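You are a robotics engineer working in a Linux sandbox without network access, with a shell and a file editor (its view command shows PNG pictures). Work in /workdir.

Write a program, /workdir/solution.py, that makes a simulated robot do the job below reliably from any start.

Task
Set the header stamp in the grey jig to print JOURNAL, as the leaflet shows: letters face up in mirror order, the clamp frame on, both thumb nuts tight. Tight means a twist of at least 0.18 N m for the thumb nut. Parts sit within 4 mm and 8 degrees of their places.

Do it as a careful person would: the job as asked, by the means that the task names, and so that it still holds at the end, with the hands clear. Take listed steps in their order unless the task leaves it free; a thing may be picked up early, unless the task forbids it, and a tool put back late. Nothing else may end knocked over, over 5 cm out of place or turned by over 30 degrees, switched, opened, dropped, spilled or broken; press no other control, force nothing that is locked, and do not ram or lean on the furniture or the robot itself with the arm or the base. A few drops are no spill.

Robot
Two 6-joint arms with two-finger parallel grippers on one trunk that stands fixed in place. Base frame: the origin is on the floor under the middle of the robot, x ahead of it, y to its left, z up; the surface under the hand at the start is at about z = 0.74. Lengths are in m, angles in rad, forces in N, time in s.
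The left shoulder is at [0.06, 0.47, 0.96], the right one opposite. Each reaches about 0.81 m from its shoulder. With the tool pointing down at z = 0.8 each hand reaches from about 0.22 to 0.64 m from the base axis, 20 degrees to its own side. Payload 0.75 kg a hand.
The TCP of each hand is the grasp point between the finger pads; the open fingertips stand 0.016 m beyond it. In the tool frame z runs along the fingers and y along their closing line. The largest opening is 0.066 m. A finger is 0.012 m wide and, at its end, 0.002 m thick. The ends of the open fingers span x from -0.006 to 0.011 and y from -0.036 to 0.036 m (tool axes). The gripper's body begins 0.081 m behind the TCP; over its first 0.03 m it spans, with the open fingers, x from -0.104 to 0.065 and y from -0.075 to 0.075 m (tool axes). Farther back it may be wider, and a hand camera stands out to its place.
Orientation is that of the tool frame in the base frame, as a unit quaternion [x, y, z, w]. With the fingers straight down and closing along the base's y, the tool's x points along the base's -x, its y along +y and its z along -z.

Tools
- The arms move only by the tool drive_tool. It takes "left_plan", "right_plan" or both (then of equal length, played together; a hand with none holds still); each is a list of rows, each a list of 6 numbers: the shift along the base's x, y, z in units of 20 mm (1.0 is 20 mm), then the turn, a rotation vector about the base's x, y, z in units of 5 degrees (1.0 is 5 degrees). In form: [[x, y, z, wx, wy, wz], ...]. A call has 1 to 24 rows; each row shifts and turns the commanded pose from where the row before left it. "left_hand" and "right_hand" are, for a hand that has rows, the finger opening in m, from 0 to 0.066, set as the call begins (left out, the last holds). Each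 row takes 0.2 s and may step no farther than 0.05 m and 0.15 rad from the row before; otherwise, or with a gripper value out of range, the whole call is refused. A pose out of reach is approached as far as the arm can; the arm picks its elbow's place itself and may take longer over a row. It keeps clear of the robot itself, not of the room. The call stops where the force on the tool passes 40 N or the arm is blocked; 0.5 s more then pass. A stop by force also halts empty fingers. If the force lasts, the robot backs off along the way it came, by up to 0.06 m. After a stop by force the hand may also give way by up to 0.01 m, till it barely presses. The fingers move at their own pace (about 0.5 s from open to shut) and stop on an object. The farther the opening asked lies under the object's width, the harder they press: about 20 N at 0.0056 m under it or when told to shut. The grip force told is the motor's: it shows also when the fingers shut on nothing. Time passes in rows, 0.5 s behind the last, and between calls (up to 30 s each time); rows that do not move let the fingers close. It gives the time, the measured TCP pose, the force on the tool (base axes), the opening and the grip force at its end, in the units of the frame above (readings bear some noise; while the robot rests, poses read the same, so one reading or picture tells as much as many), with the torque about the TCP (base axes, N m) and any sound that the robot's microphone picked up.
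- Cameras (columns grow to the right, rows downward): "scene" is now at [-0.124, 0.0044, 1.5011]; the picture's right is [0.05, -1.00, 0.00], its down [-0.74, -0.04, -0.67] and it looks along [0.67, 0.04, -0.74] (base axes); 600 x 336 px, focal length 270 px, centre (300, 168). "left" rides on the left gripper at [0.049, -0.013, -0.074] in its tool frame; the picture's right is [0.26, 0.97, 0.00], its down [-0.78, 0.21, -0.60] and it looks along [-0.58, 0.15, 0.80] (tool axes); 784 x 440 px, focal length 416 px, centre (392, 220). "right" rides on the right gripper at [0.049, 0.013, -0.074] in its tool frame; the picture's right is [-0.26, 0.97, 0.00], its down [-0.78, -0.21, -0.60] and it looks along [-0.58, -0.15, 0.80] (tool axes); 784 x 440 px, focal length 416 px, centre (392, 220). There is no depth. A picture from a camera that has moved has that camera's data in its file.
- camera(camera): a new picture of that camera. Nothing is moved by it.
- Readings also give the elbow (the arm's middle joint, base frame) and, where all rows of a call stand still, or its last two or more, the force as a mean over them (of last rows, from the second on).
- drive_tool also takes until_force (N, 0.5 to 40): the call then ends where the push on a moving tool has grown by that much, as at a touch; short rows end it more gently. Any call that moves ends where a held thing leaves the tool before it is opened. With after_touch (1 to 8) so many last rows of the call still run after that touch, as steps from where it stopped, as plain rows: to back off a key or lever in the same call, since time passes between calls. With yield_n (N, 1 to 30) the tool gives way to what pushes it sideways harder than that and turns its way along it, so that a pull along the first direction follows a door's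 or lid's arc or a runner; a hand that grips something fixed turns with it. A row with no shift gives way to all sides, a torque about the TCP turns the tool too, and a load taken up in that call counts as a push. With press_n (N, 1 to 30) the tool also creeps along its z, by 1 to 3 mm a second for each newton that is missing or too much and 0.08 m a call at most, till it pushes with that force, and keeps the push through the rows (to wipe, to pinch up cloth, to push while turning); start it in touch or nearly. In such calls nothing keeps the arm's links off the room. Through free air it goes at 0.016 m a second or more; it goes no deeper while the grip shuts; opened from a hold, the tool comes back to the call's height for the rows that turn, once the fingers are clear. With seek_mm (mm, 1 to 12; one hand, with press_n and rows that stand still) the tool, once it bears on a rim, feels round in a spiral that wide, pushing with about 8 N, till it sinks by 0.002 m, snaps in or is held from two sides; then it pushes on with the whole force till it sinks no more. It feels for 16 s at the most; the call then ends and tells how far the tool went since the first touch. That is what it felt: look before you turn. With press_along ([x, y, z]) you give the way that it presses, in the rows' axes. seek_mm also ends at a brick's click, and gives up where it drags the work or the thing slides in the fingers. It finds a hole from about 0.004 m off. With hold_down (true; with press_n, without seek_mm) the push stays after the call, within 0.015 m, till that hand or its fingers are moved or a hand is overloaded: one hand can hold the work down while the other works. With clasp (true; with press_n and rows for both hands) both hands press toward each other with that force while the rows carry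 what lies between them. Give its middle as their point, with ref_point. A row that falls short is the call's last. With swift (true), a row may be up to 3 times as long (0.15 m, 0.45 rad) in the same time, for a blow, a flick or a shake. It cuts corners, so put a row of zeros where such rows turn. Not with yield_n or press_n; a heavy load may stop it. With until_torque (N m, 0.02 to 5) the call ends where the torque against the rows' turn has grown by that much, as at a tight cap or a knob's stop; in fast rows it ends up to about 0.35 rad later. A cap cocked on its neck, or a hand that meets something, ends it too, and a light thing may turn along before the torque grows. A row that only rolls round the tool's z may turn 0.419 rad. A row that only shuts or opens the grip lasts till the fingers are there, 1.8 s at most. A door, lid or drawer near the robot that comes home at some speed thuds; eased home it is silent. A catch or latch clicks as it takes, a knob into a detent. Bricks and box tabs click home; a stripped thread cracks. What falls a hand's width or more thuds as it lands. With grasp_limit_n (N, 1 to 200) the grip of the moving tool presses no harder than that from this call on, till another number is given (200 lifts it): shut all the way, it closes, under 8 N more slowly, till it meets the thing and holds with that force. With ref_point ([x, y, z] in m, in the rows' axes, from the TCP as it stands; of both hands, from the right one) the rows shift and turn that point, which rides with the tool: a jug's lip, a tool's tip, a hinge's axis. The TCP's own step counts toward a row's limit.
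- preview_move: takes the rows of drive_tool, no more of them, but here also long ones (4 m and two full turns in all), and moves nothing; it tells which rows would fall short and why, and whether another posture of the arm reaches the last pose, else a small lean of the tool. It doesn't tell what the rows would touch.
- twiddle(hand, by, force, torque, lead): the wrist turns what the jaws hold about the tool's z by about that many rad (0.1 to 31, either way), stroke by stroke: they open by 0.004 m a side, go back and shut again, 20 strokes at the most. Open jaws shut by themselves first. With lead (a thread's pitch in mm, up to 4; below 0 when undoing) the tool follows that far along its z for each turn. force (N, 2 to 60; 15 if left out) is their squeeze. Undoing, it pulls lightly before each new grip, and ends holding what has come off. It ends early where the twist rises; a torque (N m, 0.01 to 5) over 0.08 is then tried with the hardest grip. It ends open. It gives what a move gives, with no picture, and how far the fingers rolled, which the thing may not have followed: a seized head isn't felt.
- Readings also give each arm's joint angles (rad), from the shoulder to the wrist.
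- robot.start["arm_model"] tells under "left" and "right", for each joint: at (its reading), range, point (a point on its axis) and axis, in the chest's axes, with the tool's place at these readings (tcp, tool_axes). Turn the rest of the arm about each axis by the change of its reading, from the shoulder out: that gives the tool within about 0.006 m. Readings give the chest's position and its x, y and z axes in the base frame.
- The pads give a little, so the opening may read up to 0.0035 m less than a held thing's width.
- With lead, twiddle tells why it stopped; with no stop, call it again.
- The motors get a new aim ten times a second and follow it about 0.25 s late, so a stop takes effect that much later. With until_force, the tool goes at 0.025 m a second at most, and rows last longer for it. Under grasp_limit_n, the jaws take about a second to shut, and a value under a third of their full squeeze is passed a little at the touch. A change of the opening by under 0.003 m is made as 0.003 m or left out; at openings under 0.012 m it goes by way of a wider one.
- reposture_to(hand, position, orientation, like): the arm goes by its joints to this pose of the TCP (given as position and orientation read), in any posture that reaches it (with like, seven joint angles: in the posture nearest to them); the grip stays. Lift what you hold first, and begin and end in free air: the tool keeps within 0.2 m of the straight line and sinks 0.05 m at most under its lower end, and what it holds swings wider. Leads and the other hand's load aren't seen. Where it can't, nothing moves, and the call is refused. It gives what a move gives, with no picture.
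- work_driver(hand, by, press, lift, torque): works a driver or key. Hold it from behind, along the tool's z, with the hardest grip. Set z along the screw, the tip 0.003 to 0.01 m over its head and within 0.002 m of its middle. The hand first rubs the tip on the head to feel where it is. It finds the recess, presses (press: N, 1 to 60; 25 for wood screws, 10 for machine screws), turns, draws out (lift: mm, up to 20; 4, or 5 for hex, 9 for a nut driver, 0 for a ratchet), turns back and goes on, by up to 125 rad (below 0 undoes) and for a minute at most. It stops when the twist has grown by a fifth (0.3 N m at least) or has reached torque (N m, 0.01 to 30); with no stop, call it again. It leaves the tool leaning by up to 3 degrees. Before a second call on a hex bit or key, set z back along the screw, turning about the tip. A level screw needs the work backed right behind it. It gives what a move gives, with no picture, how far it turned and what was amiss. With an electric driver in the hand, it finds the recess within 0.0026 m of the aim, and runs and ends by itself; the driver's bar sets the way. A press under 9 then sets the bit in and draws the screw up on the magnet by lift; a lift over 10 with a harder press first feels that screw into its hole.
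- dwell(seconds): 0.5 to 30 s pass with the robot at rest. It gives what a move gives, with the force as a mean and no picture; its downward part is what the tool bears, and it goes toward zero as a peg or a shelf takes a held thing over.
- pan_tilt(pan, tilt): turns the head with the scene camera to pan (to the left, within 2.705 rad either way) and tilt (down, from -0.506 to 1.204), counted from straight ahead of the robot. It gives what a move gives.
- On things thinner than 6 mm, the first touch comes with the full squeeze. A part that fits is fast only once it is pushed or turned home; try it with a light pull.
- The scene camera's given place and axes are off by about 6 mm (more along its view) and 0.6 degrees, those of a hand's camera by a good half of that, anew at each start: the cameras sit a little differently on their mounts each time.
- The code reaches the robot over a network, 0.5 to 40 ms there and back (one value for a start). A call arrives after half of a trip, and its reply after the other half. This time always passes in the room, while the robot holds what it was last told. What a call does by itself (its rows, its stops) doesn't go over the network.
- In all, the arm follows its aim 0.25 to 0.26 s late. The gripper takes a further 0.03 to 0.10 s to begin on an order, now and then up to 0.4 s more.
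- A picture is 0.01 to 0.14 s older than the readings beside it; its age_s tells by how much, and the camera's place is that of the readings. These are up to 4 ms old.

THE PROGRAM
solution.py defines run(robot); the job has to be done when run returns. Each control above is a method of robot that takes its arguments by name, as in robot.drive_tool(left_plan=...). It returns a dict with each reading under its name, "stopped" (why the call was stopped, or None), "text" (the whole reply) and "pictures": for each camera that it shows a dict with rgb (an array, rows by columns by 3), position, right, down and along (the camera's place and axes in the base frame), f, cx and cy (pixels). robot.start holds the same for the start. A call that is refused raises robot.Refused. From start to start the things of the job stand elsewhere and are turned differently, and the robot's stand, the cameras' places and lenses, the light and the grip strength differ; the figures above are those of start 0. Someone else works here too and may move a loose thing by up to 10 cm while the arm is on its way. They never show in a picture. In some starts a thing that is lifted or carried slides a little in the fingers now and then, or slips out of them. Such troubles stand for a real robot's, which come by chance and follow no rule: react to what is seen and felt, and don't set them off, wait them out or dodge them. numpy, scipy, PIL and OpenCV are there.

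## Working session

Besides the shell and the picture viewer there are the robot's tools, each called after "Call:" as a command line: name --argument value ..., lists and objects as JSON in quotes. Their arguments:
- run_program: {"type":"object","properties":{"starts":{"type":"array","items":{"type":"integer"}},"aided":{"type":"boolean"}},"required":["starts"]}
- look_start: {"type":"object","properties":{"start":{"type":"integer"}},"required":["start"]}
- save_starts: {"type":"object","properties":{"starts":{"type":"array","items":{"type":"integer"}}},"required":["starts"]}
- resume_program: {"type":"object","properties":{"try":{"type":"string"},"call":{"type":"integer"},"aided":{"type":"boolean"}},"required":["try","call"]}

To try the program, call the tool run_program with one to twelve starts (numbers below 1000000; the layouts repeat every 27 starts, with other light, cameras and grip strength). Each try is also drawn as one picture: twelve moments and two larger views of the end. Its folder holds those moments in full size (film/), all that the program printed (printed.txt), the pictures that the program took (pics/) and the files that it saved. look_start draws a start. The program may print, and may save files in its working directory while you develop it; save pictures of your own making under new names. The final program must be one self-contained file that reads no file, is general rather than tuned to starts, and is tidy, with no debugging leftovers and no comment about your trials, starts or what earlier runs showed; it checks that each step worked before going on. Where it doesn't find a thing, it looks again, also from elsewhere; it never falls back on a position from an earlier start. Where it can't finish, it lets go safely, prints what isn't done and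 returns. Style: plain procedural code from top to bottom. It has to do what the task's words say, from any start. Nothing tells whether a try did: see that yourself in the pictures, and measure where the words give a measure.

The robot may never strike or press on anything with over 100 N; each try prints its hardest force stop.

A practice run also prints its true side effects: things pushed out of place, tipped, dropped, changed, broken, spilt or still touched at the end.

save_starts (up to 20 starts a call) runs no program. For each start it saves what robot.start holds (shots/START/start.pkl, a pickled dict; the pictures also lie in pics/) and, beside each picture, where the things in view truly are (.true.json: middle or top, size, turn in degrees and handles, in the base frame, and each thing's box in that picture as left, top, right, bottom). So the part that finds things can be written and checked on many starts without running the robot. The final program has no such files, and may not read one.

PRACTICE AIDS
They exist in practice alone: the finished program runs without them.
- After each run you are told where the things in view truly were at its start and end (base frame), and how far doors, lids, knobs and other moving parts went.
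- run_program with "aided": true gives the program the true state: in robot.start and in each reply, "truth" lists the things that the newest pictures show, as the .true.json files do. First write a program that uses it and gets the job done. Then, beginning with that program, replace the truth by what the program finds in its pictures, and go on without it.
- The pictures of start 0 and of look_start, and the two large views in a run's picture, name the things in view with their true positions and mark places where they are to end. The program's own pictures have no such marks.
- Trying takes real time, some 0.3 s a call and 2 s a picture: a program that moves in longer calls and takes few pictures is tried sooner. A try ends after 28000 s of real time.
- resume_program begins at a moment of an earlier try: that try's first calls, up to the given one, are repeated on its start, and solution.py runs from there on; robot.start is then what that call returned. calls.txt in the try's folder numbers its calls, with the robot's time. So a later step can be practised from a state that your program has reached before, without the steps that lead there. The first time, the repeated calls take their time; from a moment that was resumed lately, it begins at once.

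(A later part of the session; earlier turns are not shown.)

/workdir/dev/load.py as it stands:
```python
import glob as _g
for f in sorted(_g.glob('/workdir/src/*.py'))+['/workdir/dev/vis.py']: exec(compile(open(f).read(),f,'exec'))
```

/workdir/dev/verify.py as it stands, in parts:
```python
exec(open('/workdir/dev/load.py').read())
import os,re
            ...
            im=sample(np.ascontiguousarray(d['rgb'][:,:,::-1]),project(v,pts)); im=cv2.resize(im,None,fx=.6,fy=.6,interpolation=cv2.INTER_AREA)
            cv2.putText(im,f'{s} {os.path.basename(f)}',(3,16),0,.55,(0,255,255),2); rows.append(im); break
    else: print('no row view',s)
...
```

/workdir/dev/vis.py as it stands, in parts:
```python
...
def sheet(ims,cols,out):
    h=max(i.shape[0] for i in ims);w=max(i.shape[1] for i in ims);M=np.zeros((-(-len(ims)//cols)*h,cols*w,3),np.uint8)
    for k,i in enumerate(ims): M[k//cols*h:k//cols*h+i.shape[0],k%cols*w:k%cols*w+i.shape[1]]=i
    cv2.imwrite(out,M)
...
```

View /workdir/v/rows.png

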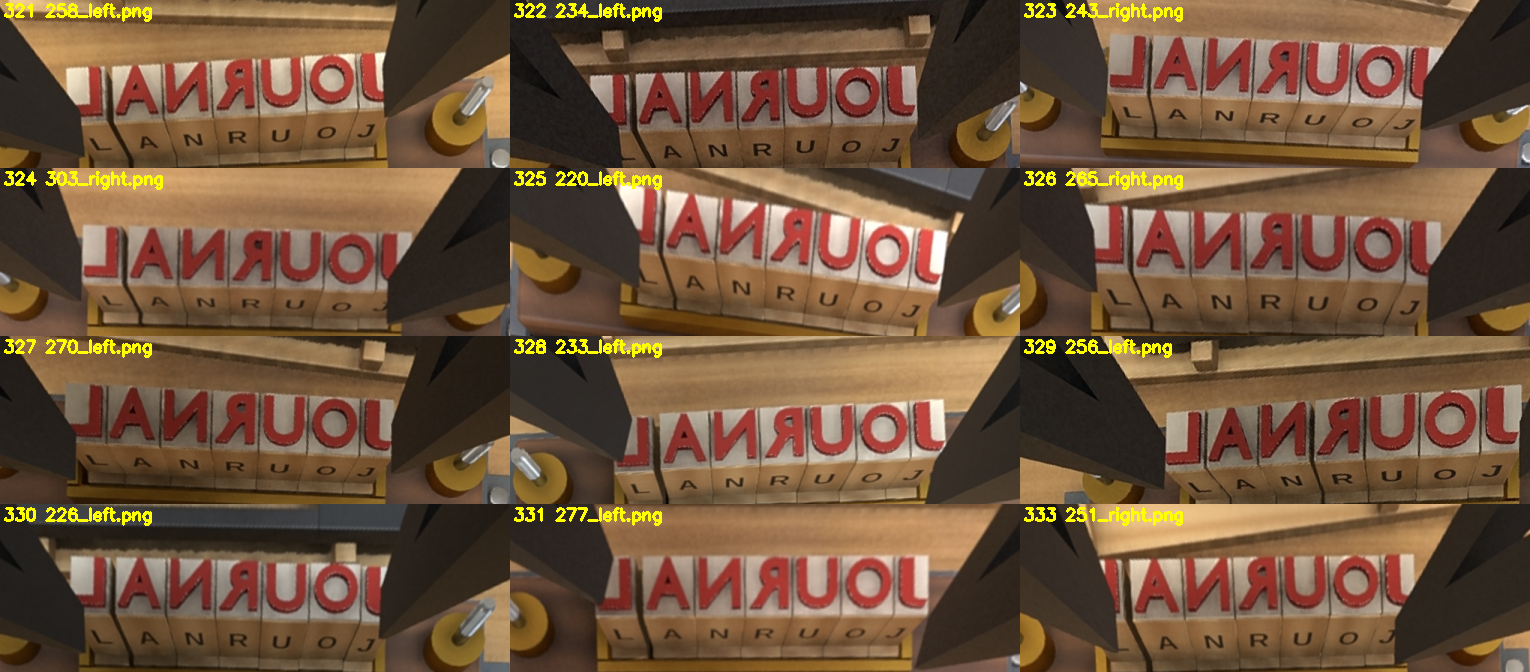

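View /workdir/v/nuts.png

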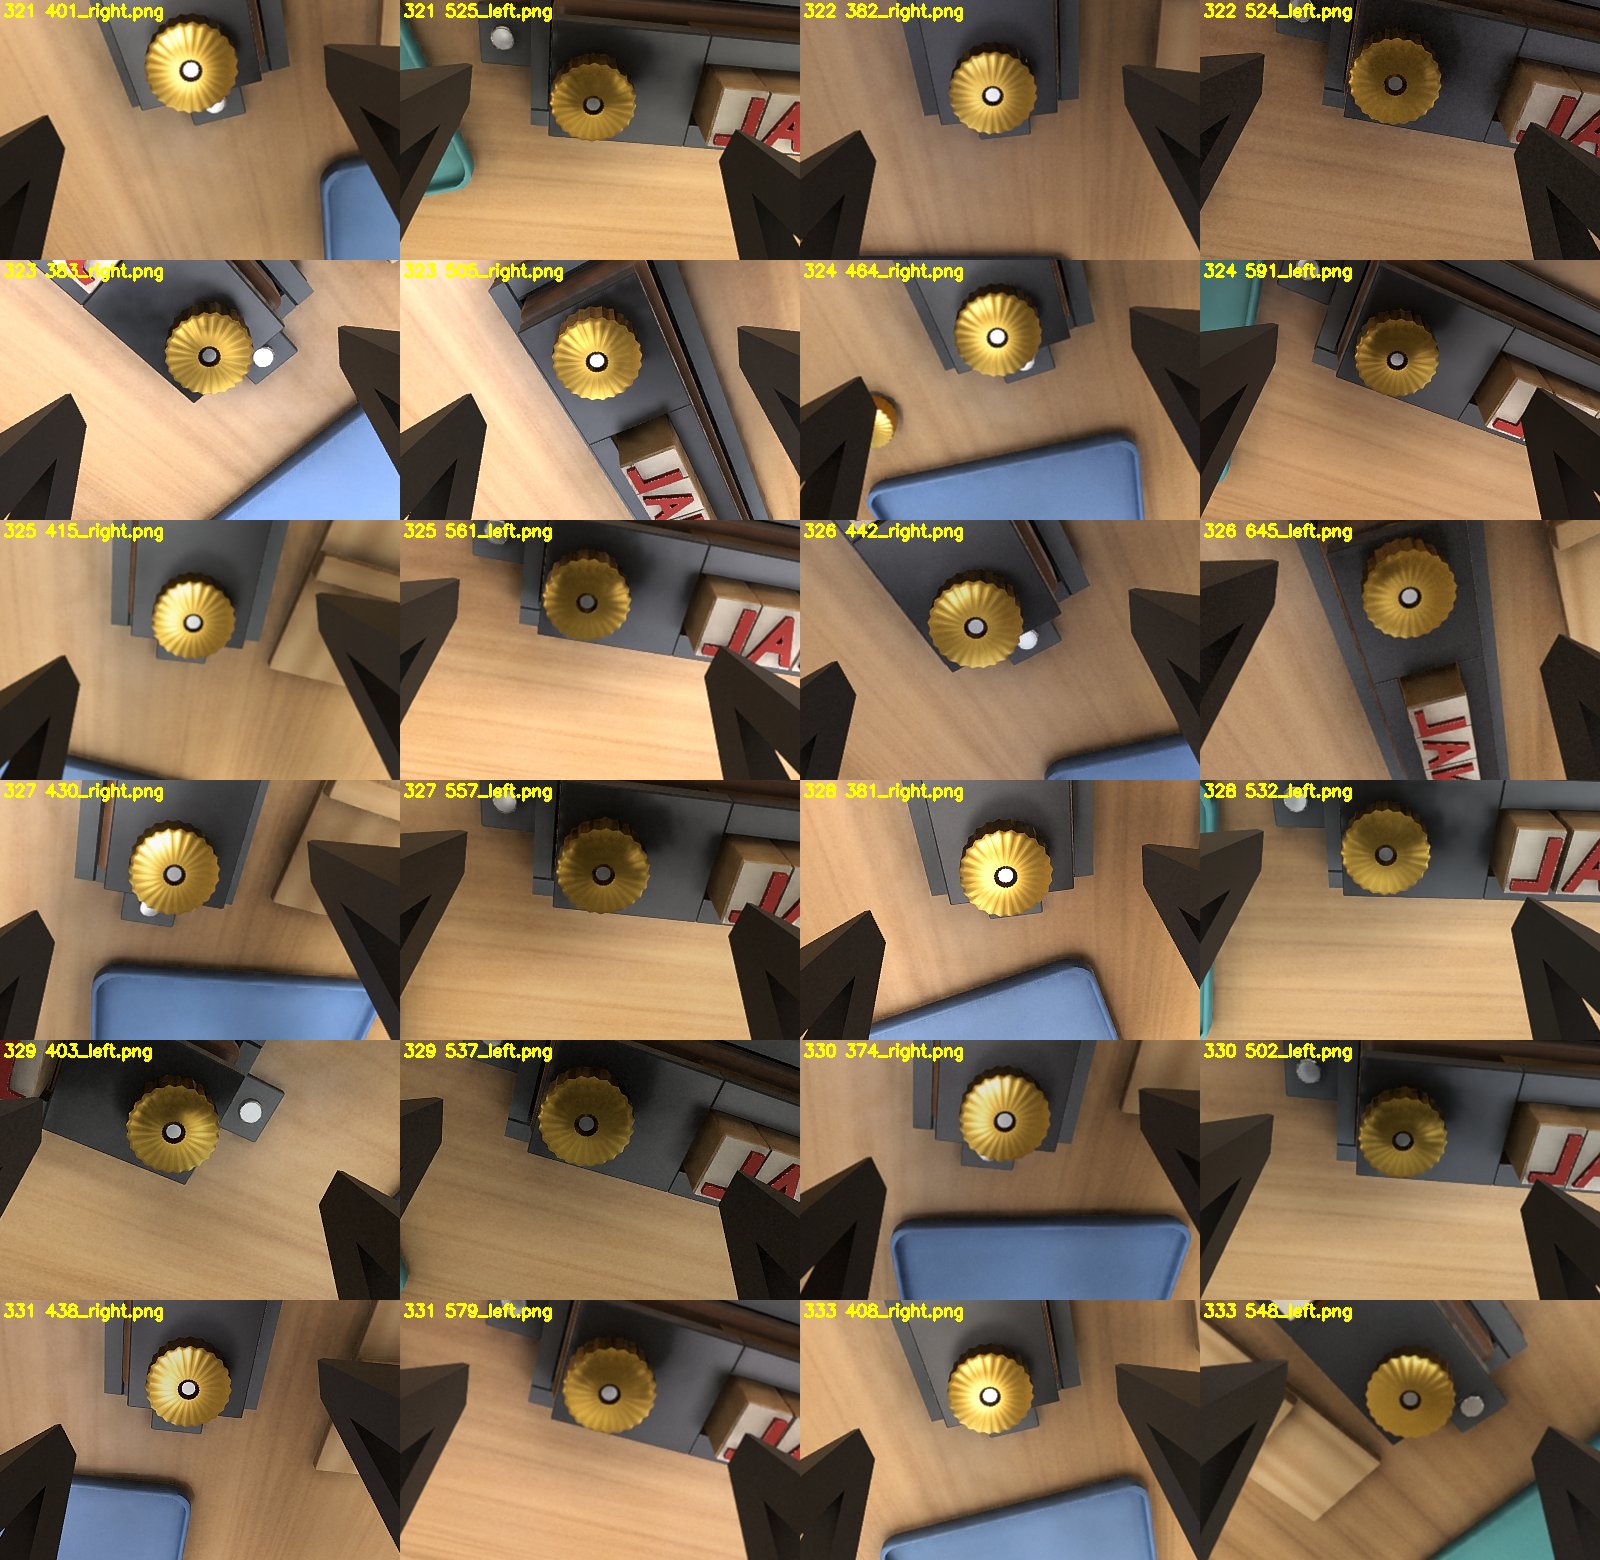

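```bash
cd /workdir && python3 - <<'E'
exec(open('/workdir/dev/load.py').read())
import os
ims=[]
for s,n in ((321,251),(324,282),(324,299),(325,254),(325,277)):
    P=sorted(glob.glob(f'runs/055_start{s}/pics/*.png'),key=lambda f:int(os.path.basename(f).split('_')[0]))
    k=[int(os.path.basename(f).split('_')[0]) for f in P].index(n)
    for f in P[k-2:k]+P[k+1:k+3]:
        im=cv2.resize(cv2.imread(f),(470,264),interpolation=cv2.INTER_AREA); cv2.putText(im,f'{s} {os.path.basename(f)}',(3,16),0,.55,(0,255,255),2); ims.append(im)
sheet(ims,4,'v/b.png')
E
for a in "321 203 215" "324 230 243" "325 207 219" "325 229 240"; do set -- $a; echo "== $1"; sed -n "$2,$3p" runs/055_start$1/calls.txt | awk '{printf "%s:%s:%s ", $1,$2,substr($4,1,3)}'; echo; done; echo == 313; sed -n 188,203p runs/054_start313/calls.txt | awk '{printf "%s:%s:%s ", $1,$2,substr($4,1,3)}'
```

```text
== 321
203:370.9:dri 204:371.9:dri 205:373.2:dri 206:375.4:dri 207:377.1:dri 208:381.1:dri 209:384.5:dri 210:384.5:cam 211:388.4:dri 212:388.4:cam 213:393.0:dri 214:394.0:pan 215:394.0:cam 
== 324
230:420.2:cam 231:426.1:dri 232:426.1:cam 233:428.6:dri 234:429.5:dri 235:430.6:dri 236:432.4:dri 237:437.0:dri 238:437.0:cam 239:443.0:dri 240:443.0:cam 241:454.9:dri 242:455.9:pan 243:455.9:cam 
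== 325
207:383.6:dri 208:383.7:cam 209:389.1:dri 210:392.4:dri 211:392.5:cam 212:394.4:dri 213:395.1:dri 214:396.0:dri 215:398.8:dri 216:400.6:dri 217:404.0:dri 218:405.0:pan 219:405.0:cam 
== 325
229:429.5:cam 230:437.2:dri 231:437.2:cam 232:438.8:dri 233:439.8:dri 234:440.7:dri 235:443.2:dri 236:444.1:dri 237:444.1:cam 238:453.0:dri 239:454.0:pan 240:454.0:cam 
== 313
188:343.2:dri 189:343.2:cam 190:348.5:dri 191:352.1:dri 192:352.1:cam 193:353.9:dri 194:355.7:dri 195:357.4:dri 196:358.1:dri 197:359.0:dri 198:359.9:dri 199:362.9:dri 200:362.9:cam 201:373.2:dri 202:374.2:pan 203:374.2:cam 
```

View /workdir/v/b.png

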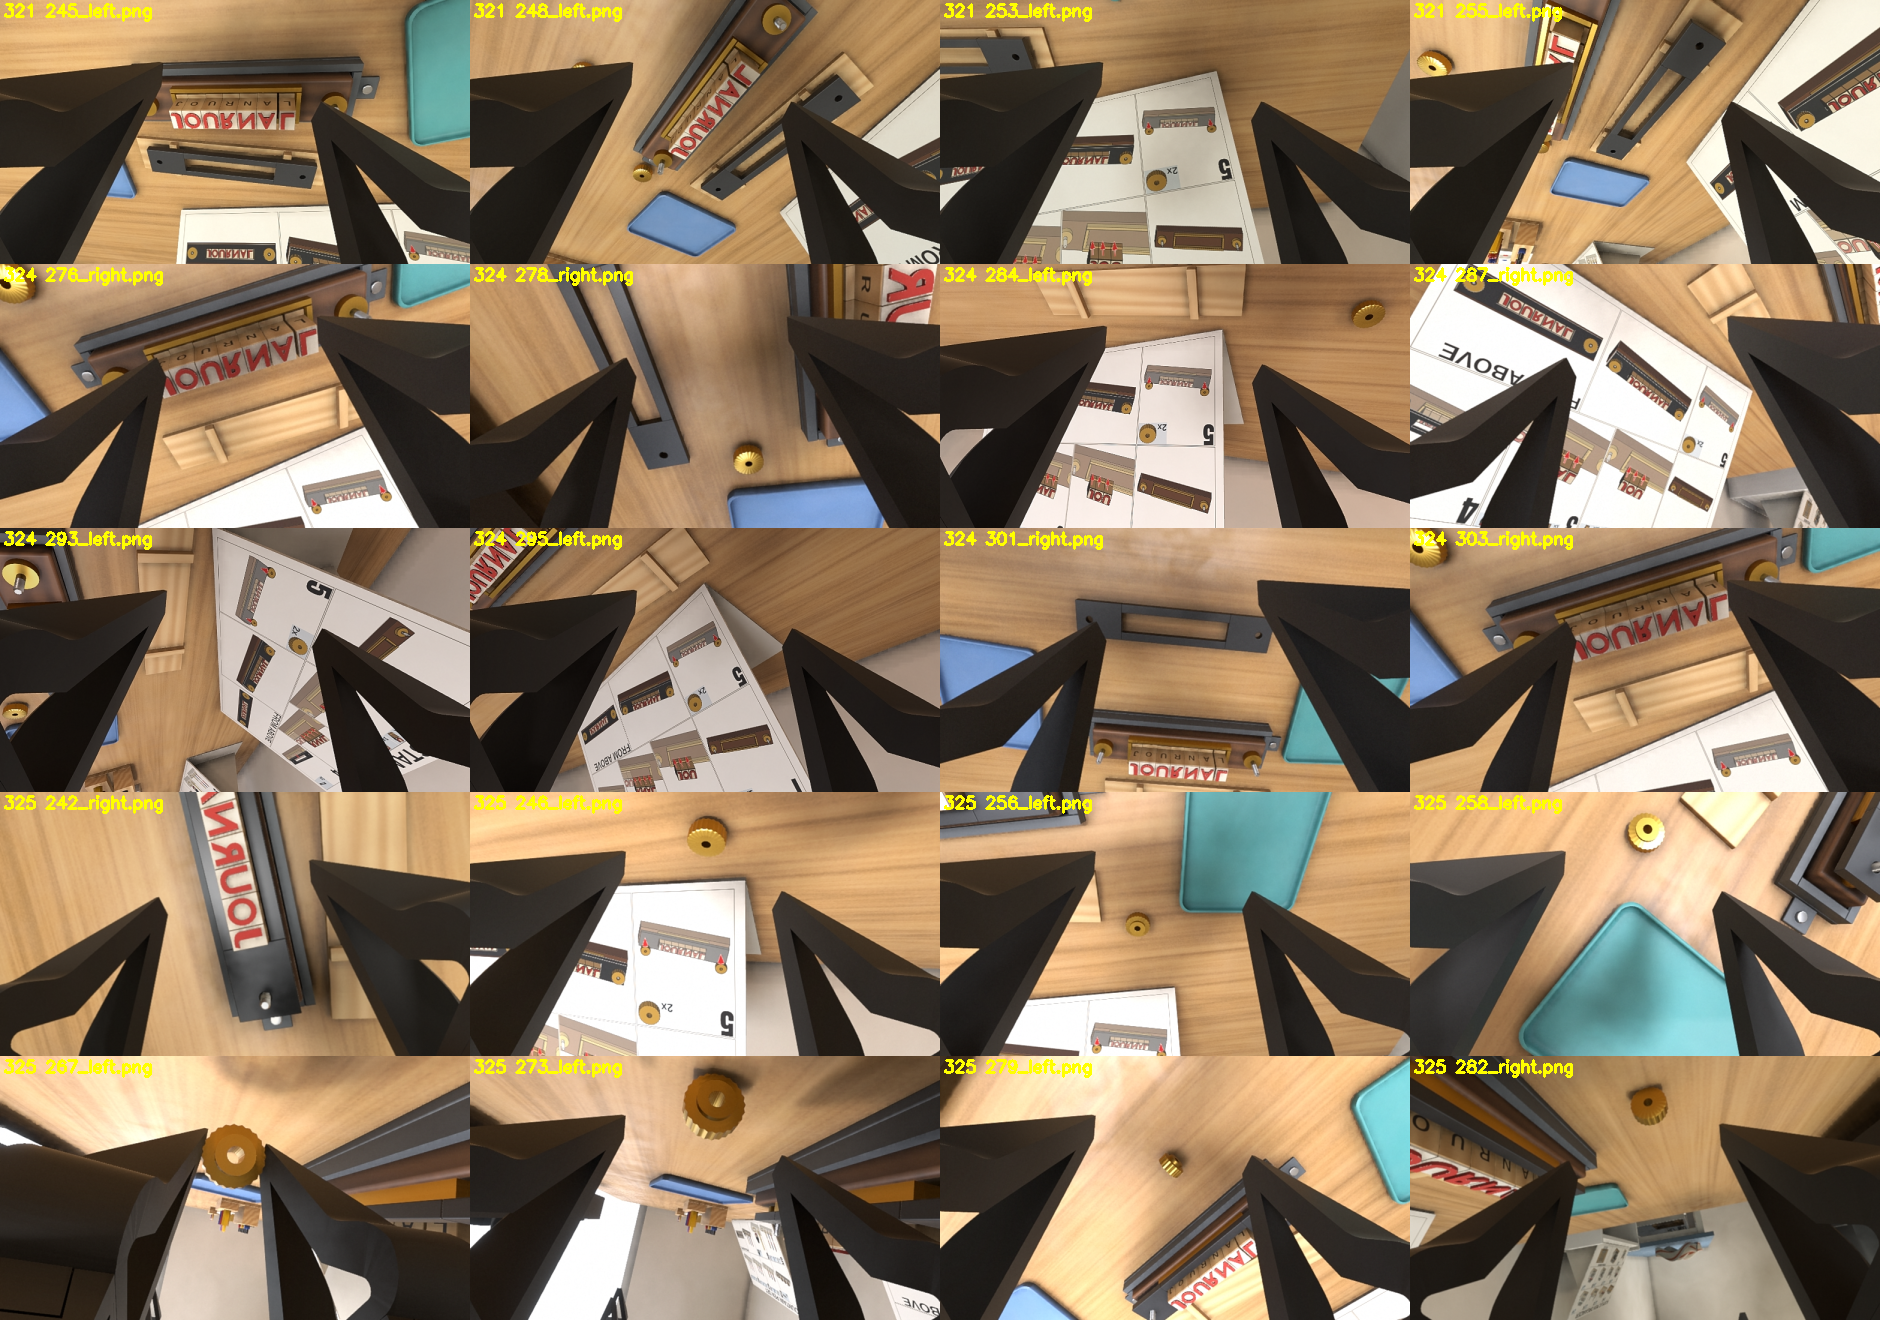

